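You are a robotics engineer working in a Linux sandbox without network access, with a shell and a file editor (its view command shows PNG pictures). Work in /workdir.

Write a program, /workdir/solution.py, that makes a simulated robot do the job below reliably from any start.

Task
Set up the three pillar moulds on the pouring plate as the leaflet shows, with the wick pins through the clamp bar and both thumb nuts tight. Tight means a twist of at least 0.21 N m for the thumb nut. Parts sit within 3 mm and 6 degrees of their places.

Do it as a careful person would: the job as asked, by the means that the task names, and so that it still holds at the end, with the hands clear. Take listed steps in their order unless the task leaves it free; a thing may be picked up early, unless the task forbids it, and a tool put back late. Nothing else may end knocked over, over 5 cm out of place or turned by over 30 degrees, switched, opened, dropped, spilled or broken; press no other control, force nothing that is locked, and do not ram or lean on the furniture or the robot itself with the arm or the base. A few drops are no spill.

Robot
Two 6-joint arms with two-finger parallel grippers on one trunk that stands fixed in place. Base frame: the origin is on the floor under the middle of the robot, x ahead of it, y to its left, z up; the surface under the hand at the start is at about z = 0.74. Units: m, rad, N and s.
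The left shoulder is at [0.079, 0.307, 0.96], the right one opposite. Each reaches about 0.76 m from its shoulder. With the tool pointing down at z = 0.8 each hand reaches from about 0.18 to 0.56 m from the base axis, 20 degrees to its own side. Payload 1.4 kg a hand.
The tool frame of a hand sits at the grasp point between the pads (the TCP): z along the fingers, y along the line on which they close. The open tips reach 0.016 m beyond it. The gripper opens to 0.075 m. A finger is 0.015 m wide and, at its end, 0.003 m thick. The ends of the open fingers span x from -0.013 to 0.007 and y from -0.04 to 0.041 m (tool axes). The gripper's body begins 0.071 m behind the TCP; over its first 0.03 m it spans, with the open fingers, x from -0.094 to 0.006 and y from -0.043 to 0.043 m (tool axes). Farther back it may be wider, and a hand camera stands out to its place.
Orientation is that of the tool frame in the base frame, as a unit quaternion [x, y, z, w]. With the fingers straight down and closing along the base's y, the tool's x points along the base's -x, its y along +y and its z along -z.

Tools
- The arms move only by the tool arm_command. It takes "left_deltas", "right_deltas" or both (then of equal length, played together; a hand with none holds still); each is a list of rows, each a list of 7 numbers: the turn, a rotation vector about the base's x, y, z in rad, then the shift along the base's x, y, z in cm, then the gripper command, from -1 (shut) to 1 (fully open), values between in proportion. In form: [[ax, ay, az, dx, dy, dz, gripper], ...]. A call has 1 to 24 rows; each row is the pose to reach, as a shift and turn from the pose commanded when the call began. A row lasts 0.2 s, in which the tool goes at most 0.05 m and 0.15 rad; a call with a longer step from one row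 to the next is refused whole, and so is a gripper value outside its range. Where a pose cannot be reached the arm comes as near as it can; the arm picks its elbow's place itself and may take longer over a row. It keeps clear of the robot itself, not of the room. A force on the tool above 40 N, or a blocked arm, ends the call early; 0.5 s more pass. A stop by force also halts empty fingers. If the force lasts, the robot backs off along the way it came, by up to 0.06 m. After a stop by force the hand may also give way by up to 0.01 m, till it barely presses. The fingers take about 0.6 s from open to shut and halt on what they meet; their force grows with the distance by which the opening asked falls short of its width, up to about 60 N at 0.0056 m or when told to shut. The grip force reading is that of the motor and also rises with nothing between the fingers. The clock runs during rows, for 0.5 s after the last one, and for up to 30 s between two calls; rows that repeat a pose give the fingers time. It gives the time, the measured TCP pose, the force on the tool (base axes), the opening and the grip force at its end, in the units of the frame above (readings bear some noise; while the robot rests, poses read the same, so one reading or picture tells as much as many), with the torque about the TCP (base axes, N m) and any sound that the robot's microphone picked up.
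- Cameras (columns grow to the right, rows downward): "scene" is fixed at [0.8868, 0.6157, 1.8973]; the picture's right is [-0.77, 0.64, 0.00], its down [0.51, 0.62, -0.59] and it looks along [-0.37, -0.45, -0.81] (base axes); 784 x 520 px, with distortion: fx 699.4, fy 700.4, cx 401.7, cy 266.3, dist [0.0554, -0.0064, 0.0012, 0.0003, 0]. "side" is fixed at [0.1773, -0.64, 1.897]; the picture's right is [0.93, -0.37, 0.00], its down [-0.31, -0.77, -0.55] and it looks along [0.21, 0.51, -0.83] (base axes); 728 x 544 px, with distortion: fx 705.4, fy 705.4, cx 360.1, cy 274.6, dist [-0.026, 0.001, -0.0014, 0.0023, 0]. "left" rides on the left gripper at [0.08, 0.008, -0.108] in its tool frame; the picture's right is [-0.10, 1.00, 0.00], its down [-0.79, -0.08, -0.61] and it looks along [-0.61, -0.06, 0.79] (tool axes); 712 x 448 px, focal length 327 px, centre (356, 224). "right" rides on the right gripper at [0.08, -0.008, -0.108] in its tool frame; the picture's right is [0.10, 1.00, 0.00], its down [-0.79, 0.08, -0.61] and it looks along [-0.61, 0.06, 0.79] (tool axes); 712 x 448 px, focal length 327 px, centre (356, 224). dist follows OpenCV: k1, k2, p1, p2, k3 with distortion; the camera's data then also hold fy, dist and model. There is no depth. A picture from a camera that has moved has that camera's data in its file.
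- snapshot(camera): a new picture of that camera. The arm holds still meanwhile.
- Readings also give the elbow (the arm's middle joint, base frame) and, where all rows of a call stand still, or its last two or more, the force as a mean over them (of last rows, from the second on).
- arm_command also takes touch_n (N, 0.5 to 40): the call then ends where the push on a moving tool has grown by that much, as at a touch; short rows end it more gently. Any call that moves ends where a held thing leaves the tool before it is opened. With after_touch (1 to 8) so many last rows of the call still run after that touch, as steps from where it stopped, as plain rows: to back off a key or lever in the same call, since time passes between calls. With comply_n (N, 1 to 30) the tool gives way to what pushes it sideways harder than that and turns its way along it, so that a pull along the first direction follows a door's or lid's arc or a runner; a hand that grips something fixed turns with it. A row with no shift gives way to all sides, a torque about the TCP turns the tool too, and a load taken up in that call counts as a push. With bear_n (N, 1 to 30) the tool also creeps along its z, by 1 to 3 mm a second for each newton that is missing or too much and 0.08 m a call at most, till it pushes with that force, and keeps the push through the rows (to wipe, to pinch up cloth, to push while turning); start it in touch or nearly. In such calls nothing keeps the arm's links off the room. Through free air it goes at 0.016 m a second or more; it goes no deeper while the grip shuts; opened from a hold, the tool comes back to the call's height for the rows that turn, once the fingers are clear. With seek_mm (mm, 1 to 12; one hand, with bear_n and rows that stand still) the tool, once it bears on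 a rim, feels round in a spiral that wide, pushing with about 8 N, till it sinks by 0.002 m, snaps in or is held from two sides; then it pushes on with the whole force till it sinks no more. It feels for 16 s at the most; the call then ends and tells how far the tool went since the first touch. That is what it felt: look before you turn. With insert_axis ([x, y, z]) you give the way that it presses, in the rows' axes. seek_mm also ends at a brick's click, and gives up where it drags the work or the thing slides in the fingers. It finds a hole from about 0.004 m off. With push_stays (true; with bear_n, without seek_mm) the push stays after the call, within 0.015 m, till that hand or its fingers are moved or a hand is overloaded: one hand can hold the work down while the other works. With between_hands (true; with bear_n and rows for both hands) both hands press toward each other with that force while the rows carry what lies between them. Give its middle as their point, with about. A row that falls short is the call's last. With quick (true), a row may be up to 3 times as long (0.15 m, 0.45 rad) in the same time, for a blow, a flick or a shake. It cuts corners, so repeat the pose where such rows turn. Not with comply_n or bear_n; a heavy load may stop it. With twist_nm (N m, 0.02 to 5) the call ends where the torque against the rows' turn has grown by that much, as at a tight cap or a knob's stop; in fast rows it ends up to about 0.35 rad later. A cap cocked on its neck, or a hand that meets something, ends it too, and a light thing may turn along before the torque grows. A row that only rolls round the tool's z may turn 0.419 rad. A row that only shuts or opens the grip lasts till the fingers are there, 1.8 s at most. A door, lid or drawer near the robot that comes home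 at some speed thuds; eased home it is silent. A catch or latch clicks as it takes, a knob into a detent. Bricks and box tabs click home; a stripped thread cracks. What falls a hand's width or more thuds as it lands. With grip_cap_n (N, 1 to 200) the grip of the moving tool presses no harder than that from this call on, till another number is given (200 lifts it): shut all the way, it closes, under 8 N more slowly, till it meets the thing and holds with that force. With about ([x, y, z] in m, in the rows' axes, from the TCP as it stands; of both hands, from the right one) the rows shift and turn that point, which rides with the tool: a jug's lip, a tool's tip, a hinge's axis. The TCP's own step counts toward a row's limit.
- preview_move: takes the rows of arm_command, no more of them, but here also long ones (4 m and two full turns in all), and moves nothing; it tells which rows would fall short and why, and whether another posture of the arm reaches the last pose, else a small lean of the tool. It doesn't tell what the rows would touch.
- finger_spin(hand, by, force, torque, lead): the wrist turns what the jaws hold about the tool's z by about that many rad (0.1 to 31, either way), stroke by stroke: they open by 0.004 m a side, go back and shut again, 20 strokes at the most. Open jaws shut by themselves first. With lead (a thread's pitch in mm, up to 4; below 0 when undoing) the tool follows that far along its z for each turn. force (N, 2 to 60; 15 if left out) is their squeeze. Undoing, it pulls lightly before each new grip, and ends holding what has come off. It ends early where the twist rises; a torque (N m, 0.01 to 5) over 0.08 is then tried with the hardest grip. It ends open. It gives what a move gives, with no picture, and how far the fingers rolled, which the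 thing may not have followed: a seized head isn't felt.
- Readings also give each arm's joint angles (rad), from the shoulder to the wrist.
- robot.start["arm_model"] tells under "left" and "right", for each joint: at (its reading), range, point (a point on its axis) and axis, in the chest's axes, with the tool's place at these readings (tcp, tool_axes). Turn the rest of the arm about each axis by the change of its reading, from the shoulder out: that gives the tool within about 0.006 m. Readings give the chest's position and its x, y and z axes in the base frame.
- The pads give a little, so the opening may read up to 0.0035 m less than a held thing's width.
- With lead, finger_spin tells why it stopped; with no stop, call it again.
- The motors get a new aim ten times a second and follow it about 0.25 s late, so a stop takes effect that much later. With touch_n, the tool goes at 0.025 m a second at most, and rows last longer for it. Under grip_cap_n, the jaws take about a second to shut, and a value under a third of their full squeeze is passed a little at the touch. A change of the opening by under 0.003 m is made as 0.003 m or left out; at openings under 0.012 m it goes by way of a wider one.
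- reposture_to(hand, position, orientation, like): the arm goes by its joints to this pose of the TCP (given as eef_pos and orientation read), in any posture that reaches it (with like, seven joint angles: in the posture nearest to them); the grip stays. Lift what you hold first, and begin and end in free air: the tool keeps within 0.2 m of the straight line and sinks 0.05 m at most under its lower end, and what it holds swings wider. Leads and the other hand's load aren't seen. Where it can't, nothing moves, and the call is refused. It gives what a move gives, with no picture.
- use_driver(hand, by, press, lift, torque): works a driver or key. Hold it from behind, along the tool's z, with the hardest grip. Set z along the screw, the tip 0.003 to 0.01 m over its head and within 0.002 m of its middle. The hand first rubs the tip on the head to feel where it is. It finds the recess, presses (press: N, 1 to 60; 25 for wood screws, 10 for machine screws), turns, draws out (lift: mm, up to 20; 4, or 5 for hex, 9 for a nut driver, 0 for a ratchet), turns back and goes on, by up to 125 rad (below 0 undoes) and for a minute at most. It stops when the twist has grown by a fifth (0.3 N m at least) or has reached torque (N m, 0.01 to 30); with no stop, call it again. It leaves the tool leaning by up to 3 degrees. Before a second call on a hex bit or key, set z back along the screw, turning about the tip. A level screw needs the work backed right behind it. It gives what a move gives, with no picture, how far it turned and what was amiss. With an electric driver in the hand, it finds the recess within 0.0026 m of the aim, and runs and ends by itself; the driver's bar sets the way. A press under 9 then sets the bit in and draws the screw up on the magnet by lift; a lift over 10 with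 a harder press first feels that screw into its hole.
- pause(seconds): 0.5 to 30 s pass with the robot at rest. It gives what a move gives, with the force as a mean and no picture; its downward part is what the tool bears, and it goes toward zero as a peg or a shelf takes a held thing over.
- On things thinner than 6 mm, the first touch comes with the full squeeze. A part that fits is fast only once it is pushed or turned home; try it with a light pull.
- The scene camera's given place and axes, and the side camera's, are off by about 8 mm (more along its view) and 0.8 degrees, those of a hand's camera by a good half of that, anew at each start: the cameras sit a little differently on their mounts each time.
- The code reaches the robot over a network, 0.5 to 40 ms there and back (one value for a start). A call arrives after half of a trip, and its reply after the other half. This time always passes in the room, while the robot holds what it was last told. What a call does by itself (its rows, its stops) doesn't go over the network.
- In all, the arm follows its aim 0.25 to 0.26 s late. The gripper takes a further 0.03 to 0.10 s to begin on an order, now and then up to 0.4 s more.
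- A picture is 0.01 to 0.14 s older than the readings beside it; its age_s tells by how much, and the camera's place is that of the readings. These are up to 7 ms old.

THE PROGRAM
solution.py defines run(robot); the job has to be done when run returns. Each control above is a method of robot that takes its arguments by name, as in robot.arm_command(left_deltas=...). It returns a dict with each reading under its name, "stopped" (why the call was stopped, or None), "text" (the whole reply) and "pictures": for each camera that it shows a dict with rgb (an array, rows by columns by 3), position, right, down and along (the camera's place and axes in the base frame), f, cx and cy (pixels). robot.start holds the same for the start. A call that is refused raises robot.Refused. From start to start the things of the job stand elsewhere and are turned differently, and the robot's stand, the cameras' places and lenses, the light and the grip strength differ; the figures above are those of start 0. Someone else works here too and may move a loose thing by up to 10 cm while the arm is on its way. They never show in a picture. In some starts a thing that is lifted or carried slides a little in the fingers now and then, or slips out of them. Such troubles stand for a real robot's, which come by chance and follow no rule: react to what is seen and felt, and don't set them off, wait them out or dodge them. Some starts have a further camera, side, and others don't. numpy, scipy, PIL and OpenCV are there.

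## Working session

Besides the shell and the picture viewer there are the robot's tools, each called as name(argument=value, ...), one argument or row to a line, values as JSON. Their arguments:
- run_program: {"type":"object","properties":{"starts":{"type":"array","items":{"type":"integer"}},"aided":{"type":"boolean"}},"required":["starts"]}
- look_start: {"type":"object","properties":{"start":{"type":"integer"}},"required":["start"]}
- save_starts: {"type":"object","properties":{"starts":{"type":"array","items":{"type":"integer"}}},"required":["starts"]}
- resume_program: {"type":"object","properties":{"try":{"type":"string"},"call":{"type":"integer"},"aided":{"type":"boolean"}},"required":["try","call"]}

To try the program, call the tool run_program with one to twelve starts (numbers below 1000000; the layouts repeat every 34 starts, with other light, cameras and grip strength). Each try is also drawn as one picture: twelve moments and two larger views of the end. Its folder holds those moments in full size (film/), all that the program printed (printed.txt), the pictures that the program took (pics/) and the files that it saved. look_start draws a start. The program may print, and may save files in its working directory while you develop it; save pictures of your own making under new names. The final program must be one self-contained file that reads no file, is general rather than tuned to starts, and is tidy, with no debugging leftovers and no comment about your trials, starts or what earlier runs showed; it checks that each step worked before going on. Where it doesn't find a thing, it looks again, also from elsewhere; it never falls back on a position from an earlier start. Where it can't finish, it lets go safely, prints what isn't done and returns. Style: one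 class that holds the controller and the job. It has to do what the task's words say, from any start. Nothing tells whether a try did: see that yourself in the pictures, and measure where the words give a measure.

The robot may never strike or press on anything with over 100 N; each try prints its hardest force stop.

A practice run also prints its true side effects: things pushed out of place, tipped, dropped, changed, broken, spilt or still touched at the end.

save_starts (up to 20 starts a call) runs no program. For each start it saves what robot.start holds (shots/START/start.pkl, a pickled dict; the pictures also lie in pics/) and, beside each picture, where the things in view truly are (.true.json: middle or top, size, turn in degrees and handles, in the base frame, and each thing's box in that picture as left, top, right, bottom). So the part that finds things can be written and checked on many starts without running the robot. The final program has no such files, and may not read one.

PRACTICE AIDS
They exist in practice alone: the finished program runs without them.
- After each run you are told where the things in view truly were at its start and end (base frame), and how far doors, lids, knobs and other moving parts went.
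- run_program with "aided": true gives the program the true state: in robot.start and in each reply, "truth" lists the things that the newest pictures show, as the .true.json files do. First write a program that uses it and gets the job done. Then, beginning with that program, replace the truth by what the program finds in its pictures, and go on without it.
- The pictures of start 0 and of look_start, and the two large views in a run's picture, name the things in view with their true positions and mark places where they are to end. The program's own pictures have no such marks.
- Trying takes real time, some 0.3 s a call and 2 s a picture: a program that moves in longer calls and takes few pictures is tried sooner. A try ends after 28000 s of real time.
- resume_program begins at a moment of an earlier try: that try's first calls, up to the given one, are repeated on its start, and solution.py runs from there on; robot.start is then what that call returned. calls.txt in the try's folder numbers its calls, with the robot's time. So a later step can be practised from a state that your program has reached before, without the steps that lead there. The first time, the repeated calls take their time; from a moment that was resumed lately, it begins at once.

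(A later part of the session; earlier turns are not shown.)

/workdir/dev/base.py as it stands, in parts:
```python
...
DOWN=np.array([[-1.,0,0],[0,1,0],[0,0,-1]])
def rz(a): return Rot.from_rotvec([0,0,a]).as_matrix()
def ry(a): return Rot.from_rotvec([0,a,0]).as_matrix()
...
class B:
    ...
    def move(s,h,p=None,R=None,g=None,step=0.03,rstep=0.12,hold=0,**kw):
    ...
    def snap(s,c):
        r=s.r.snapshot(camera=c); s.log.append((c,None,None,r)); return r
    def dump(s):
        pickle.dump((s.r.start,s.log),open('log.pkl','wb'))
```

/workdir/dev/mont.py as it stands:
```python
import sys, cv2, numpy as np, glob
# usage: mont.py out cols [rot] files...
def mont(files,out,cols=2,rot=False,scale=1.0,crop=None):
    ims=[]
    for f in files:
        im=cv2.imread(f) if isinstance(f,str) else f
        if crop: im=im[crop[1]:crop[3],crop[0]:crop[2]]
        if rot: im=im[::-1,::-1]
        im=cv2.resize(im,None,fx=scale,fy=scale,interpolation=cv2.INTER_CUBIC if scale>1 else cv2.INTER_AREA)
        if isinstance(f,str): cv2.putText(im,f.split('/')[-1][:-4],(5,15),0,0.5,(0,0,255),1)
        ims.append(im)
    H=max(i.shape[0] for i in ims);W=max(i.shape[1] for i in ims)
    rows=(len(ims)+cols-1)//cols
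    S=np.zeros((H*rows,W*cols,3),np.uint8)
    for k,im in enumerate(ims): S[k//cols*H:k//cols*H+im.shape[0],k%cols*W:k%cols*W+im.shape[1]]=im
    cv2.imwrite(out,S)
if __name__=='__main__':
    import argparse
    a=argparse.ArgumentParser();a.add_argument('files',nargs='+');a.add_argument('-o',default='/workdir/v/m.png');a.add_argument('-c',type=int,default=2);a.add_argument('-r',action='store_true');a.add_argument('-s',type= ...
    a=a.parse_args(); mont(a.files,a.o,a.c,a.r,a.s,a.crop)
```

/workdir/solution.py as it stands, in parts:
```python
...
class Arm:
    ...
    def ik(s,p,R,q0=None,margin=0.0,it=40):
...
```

View /workdir/v/m.png

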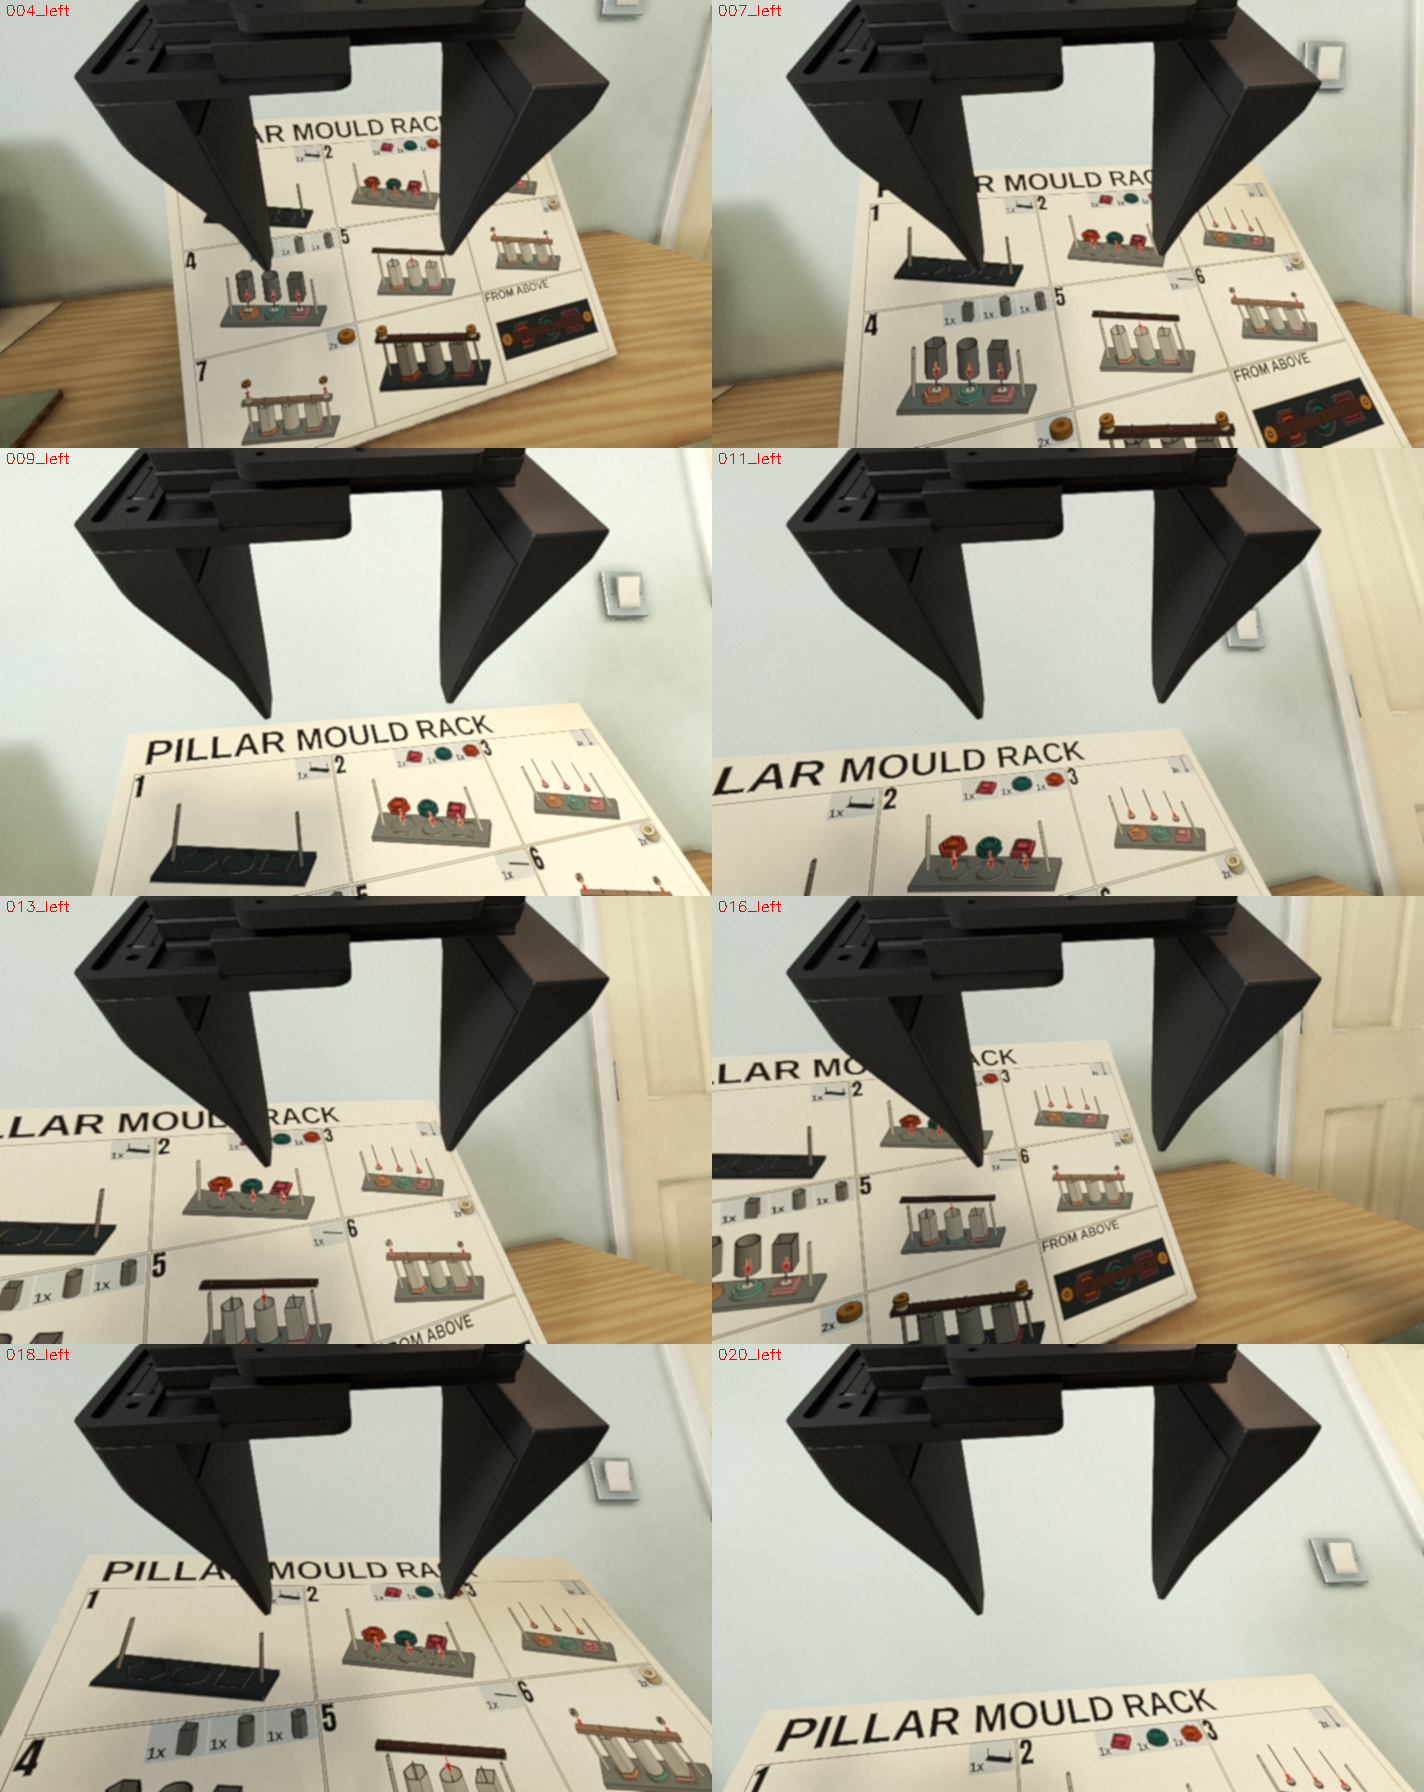

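```bash
cd /workdir; python3 - <<'EOF'
import cv2, numpy as np
def g(n,box,s):
    im=cv2.imread(f'runs/005_start0/pics/{n}_left.png')[::-1,::-1]
    return cv2.resize(im[box[1]:box[3],box[0]:box[2]],None,fx=s,fy=s,interpolation=cv2.INTER_CUBIC)
a=g('004',(170,200,640,448),3); b=g('007',(160,180,630,448),3)
cv2.imwrite('v/m.png',np.vstack([a,b]))
EOF
cat dev/base.py dev/armcls.txt > solution.py; cat >> solution.py <<'EOF'
def run(robot):
    b=B(robot)
    A={h:Arm(robot.start['arm_model'][h],np.array(robot.start['chest position'])) for h in ('left','right')}
    def go(h,p,tilt,yaw,snap=True):
        R=rz(np.radians(yaw))@ry(-np.radians(tilt))@DOWN
        q,e=A[h].ik(np.array(p),R)
        if e>1e-3: print('unreachable',p,tilt,yaw); return
        b.move(h,p,R,hold=2)
        if snap: b.snap(h)
    go('left',[0.35,0.272,0.90],10,0)
    go('left',[0.37,0.272,0.80],0,0)
    go('left',[0.35,0.272,0.80],20,0)
    go('left',[0.47,0.274,0.80],10,0)
    go('left',[0.56,0.276,0.80],20,0)
    go('left',[0.46,0.276,0.92],20,0,False)
    go('left',[0.30,0.36,0.92],30,0)
    go('left',[0.32,0.36,0.82],45,0)
    go('left',[0.30,0.36,0.92],30,0,False)
    go('left',[0.38,0.17,0.92],10,0)
    go('left',[0.39,0.16,0.80],10,0)
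    go('left',[0.38,0.08,0.80],20,0)
    go('left',[0.48,0.17,0.87],60,-10)
    go('left',[0.48,0.17,0.91],45,-10)
    go('left',[0.52,0.10,0.82],25,-20)
    go('left',[0.52,0.03,0.82],25,-25)
    go('left',[0.48,0.05,0.82],55,-25)
    go('left',[0.45,0.10,0.95],35,-20)
    go('left',[0.30,0.40,0.97],0,0,False)
    go('right',[0.38,-0.277,0.90],0,0)
    go('right',[0.37,-0.277,0.79],10,0)
    go('right',[0.50,-0.277,0.79],20,0)
    go('right',[0.47,-0.277,0.79],55,0)
    go('right',[0.47,-0.277,0.90],30,0,False)
    go('right',[0.39,-0.187,0.88],0,0)
    go('right',[0.49,-0.187,0.88],10,0)
    go('right',[0.57,-0.187,0.88],20,0)
    go('right',[0.37,-0.187,0.88],40,0)
    go('right',[0.35,-0.25,0.97],10,0,False)
    b.dump()
EOF
```

```text
(no output)
```

View /workdir/v/m.png

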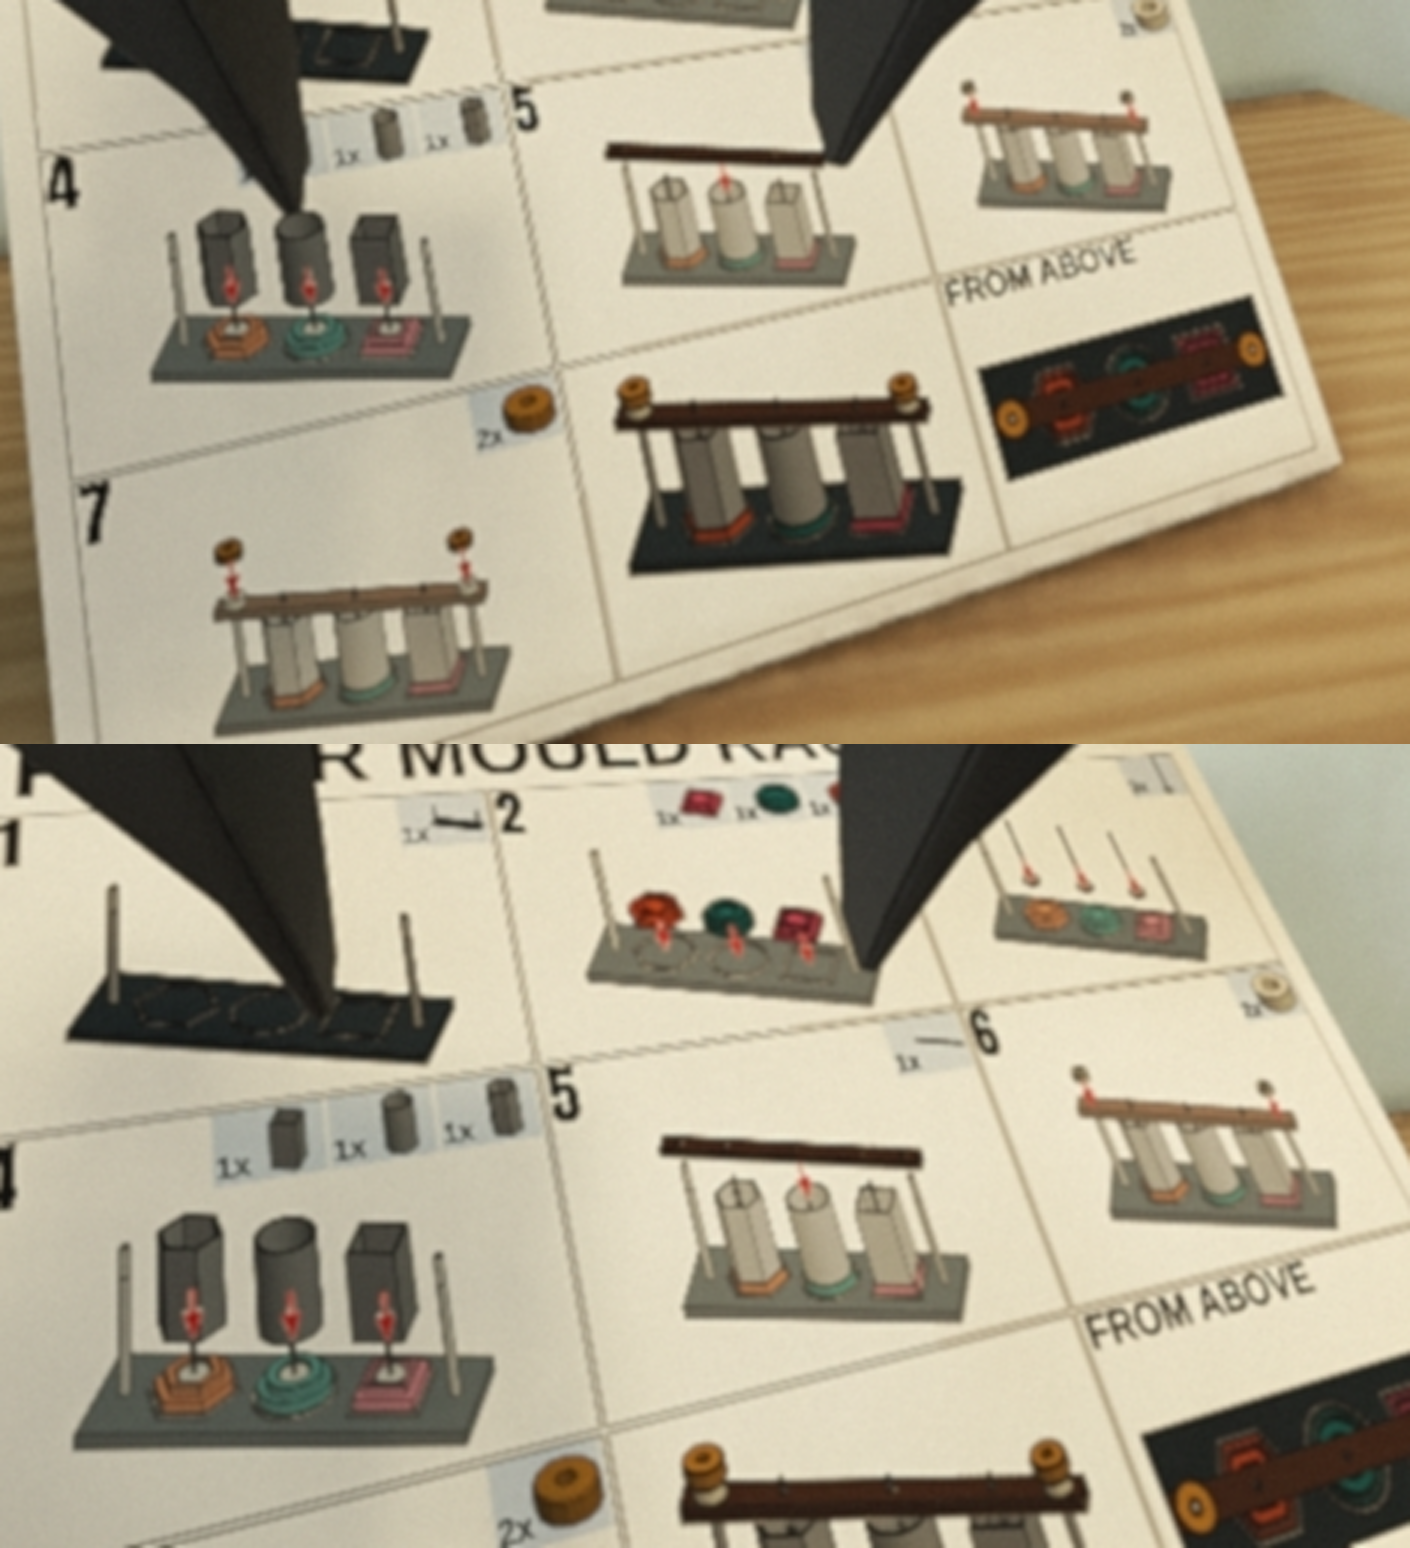

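run_program(
  starts=[0],
  aided=true,
)

```text
start 0: the program ran to its end; ended at 56 s after 53 calls; force stops 0; side effects: none; picture: runs/006_start0/film.png
truly, at the start (base frame, m): pouring plate middle [0.514, 0.046, 0.822], turned -89.0 degrees; hexagon seal middle [0.45, 0.274, 0.761], turned -89.0 degrees; wick pin middle [0.548, 0.366, 0.805], turned -89.0 degrees; hexagon mould tube middle [0.359, -0.187, 0.793], turned -89.0 degrees; round seal middle [0.35, 0.272, 0.761], turned -89.0 degrees; wick pin middle [0.448, 0.364, 0.805], turned -89.0 degrees; round mould tube middle [0.559, -0.184, 0.793], turned -89.0 degrees; square seal middle [0.55, 0.276, 0.761], turned -89.0 degrees; wick pin middle [0.348, 0.362, 0.805], turned -89.0 degrees; square mould tube middle [0.459, -0.186, 0.793], turned -89.0 degrees; clamp bar middle [0.371, 0.065, 0.757], turned -98.0 degrees; nylon collar middle [0.36, -0.277, 0.755], turned -89.0 degrees; nylon collar middle [0.425, -0.276, 0.755], turned -89.0 degrees; thumb nut middle [0.495, -0.275, 0.758], turned -89.0 degrees; thumb nut middle [0.565, -0.274, 0.758], turned -89.0 degrees; pillar mould work board middle [0.454, 0.044, 0.745], turned -89.0 degrees
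truly, at the end (base frame, m): pouring plate middle [0.514, 0.002, 0.822], turned -89.0 degrees; hexagon seal middle [0.45, 0.274, 0.761], turned -89.0 degrees; wick pin middle [0.548, 0.366, 0.805], turned -89.0 degrees; hexagon mould tube middle [0.359, -0.188, 0.793], turned -89.0 degrees; round seal middle [0.35, 0.272, 0.761], turned -89.0 degrees; wick pin middle [0.448, 0.364, 0.805], turned -89.0 degrees; round mould tube middle [0.559, -0.184, 0.793], turned -89.0 degrees; square seal middle [0.55, 0.276, 0.761], turned -89.0 degrees; wick pin middle [0.348, 0.362, 0.805], turned -89.0 degrees; square mould tube middle [0.459, -0.186, 0.793], turned -89.0 degrees; clamp bar middle [0.371, 0.065, 0.757], turned -98.0 degrees; nylon collar middle [0.36, -0.278, 0.755], turned -89.0 degrees; nylon collar middle [0.425, -0.276, 0.755], turned -89.0 degrees; thumb nut middle [0.495, -0.275, 0.758], turned -89.0 degrees; thumb nut middle [0.565, -0.274, 0.758], turned -89.0 degrees; pillar mould work board middle [0.454, 0.044, 0.745], turned -89.0 degrees
276 0.8  ] err mm [-1.1 -0.8  2.5] deg [-0.  -0.2  0.2] F [-0.3, -0.2, -0.4] None []
left cmd [0.46  0.276 0.92 ] err mm [ 2.3  2.2 -2.5] deg [-0.1 -0.  -0. ] F [0.5, -0.5, 0.4] None []
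left cmd [0.3  0.36 0.92] err mm [ 0.1  2.6 -0.8] deg [ 0.   0.1 -0. ] F [1.1, 0.2, -0.3] None []
left cmd [0.32 0.36 0.82] err mm [-3.6  2.9 20.7] deg [ 0.2  2.8 -0.3] F [-0.5, -0.5, 1.0] None []
left cmd [0.3  0.36 0.92] err mm [-2.9 -0.2 18.6] deg [-0.4  2.7  0. ] F [0.3, 0.6, 0.0] None []
left cmd [0.38 0.17 0.92] err mm [-6.8  1.5 19.6] deg [ 0.   2.7 -0.1] F [-0.1, 0.2, -0.3] None []
left cmd [0.39 0.16 0.8 ] err mm [-1.9 -0.7 22.4] deg [-0.1  2.8 -0.2] F [0.0, -0.5, 0.7] None []
left cmd [0.38 0.08 0.8 ] err mm [-7.6 -0.9 15.9] deg [ 0.2  3.6 -0.3] F [0.2, -0.6, 0.1] None []
left cmd [0.48 0.17 0.87] err mm [-7.1  1.4 15.9] deg [0.7 3.  0.2] F [1.5, 0.1, -0.4] None []
left cmd [0.48 0.17 0.91] err mm [-5.8  3.2 20.5] deg [ 0.7  2.2 -0.1] F [-0.6, 0.1, 0.4] None []
left cmd [0.52 0.1  0.82] err mm [ 0.3 31.3 27.2] deg [4.7 2.2 2.4] F [-0.3, 4.9, 2.1] None []
left cmd [0.52 0.03 0.82] err mm [-5.7  4.3 23.2] deg [ 2.4  2.2 -0.5] F [-0.6, 0.7, 0.4] None []
left cmd [0.48 0.05 0.82] err mm [-3.2  3.9 15.4] deg [1.4 3.  0.3] F [0.3, -1.8, 0.2] None []
left cmd [0.45 0.1  0.95] err mm [-6.7  0.5 15.6] deg [ 1.4  2.9 -0.3] F [-1.5, 1.3, -1.1] None []
left cmd [0.3  0.4  0.97] err mm [-3.1 -0.1 20.9] deg [-0.   2.6  0.2] F [-1.0, -0.1, -0.8] None []
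right cmd [ 0.38  -0.277  0.9  ] err mm [-1.1  2.9  3.3] deg [ 0.1 -0.5 -0.1] F [0.3, 0.5, 0.9] None []
right cmd [ 0.37  -0.277  0.79 ] err mm [0.  0.  1.7] deg [ 0.1 -0.1  0.1] F [-0.3, 0.4, -0.2] None []
right cmd [ 0.5   -0.277  0.79 ] err mm [ 0.2 -0.1  1. ] deg [ 0.1 -0.2 -0.1] F [-0.5, 0.6, 0.3] None []
right cmd [ 0.47  -0.277  0.79 ] err mm [0.3 0.1 1.9] deg [ 0.3 -0.2 -0.3] F [-0.1, 0.2, 1.0] None []
right cmd [ 0.47  -0.277  0.9  ] err mm [-1.7 -1.4  1.6] deg [-0.4 -0.5  0.1] F [-1.6, 0.0, 0.5] None []
right cmd [ 0.39  -0.187  0.88 ] err mm [-1.  -1.   1.2] deg [-0.2 -0.5  0.2] F [-0.1, -0.3, -0.7] None []
right cmd [ 0.49  -0.187  0.88 ] err mm [-2.9  1.7  2.1] deg [ 0.3 -0.1  0. ] F [-0.6, -0.2, 0.3] None []
right cmd [ 0.57  -0.187  0.88 ] err mm [-2.2 -1.3  2.5] deg [ 0.3 -0.2  0.1] F [-1.6, 0.1, -0.4] None []
right cmd [ 0.37  -0.187  0.88 ] err mm [ 0.5 -1.8 -1.4] deg [-0.3  0.6 -0.2] F [1.6, 2.6, 0.8] None []
right cmd [ 0.35 -0.25  0.97] err mm [-0.9  0.7  0.1] deg [-0.5 -0.2 -0. ] F [-1.0, 0.0, -0.7] None []
```

```bash
cd /workdir; head -12 runs/006_start0/printed.txt; L=($(ls runs/006_start0/pics/*left.png)); python3 dev/mont.py -r -o v/m1.png ${L[@]:1:8};  python3 dev/mont.py -r -o v/m2.png ${L[@]:9:8}; L=($(ls runs/006_start0/pics/*right.png)); python3 dev/mont.py -r -o v/m3.png ${L[@]:1:8}
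```

```text
left cmd [0.35  0.272 0.9  ] err mm [0.1 1.3 2.4] deg [-0.3  0.1 -0.1] F [-0.1, 0.6, 0.0] None []
left cmd [0.37  0.272 0.8  ] err mm [-0.2  1.6  0.6] deg [ 0.2 -0.1  0. ] F [-0.2, -0.3, 0.0] None []
left cmd [0.35  0.272 0.8  ] err mm [-0.5  0.1 -1.3] deg [-0.2  0.4 -0.3] F [0.3, -0.2, -0.1] None []
left cmd [0.47  0.274 0.8  ] err mm [-0.2 -1.9 -0.8] deg [ 0.2 -0.4  0. ] F [-0.9, -0.4, -0.2] None []
left cmd [0.56  0.276 0.8  ] err mm [-1.1 -0.8  2.5] deg [-0.  -0.2  0.2] F [-0.3, -0.2, -0.4] None []
left cmd [0.46  0.276 0.92 ] err mm [ 2.3  2.2 -2.5] deg [-0.1 -0.  -0. ] F [0.5, -0.5, 0.4] None []
left cmd [0.3  0.36 0.92] err mm [ 0.1  2.6 -0.8] deg [ 0.   0.1 -0. ] F [1.1, 0.2, -0.3] None []
left cmd [0.32 0.36 0.82] err mm [-3.6  2.9 20.7] deg [ 0.2  2.8 -0.3] F [-0.5, -0.5, 1.0] None []
left cmd [0.3  0.36 0.92] err mm [-2.9 -0.2 18.6] deg [-0.4  2.7  0. ] F [0.3, 0.6, 0.0] None []
left cmd [0.38 0.17 0.92] err mm [-6.8  1.5 19.6] deg [ 0.   2.7 -0.1] F [-0.1, 0.2, -0.3] None []
left cmd [0.39 0.16 0.8 ] err mm [-1.9 -0.7 22.4] deg [-0.1  2.8 -0.2] F [0.0, -0.5, 0.7] None []
left cmd [0.38 0.08 0.8 ] err mm [-7.6 -0.9 15.9] deg [ 0.2  3.6 -0.3] F [0.2, -0.6, 0.1] None []
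```

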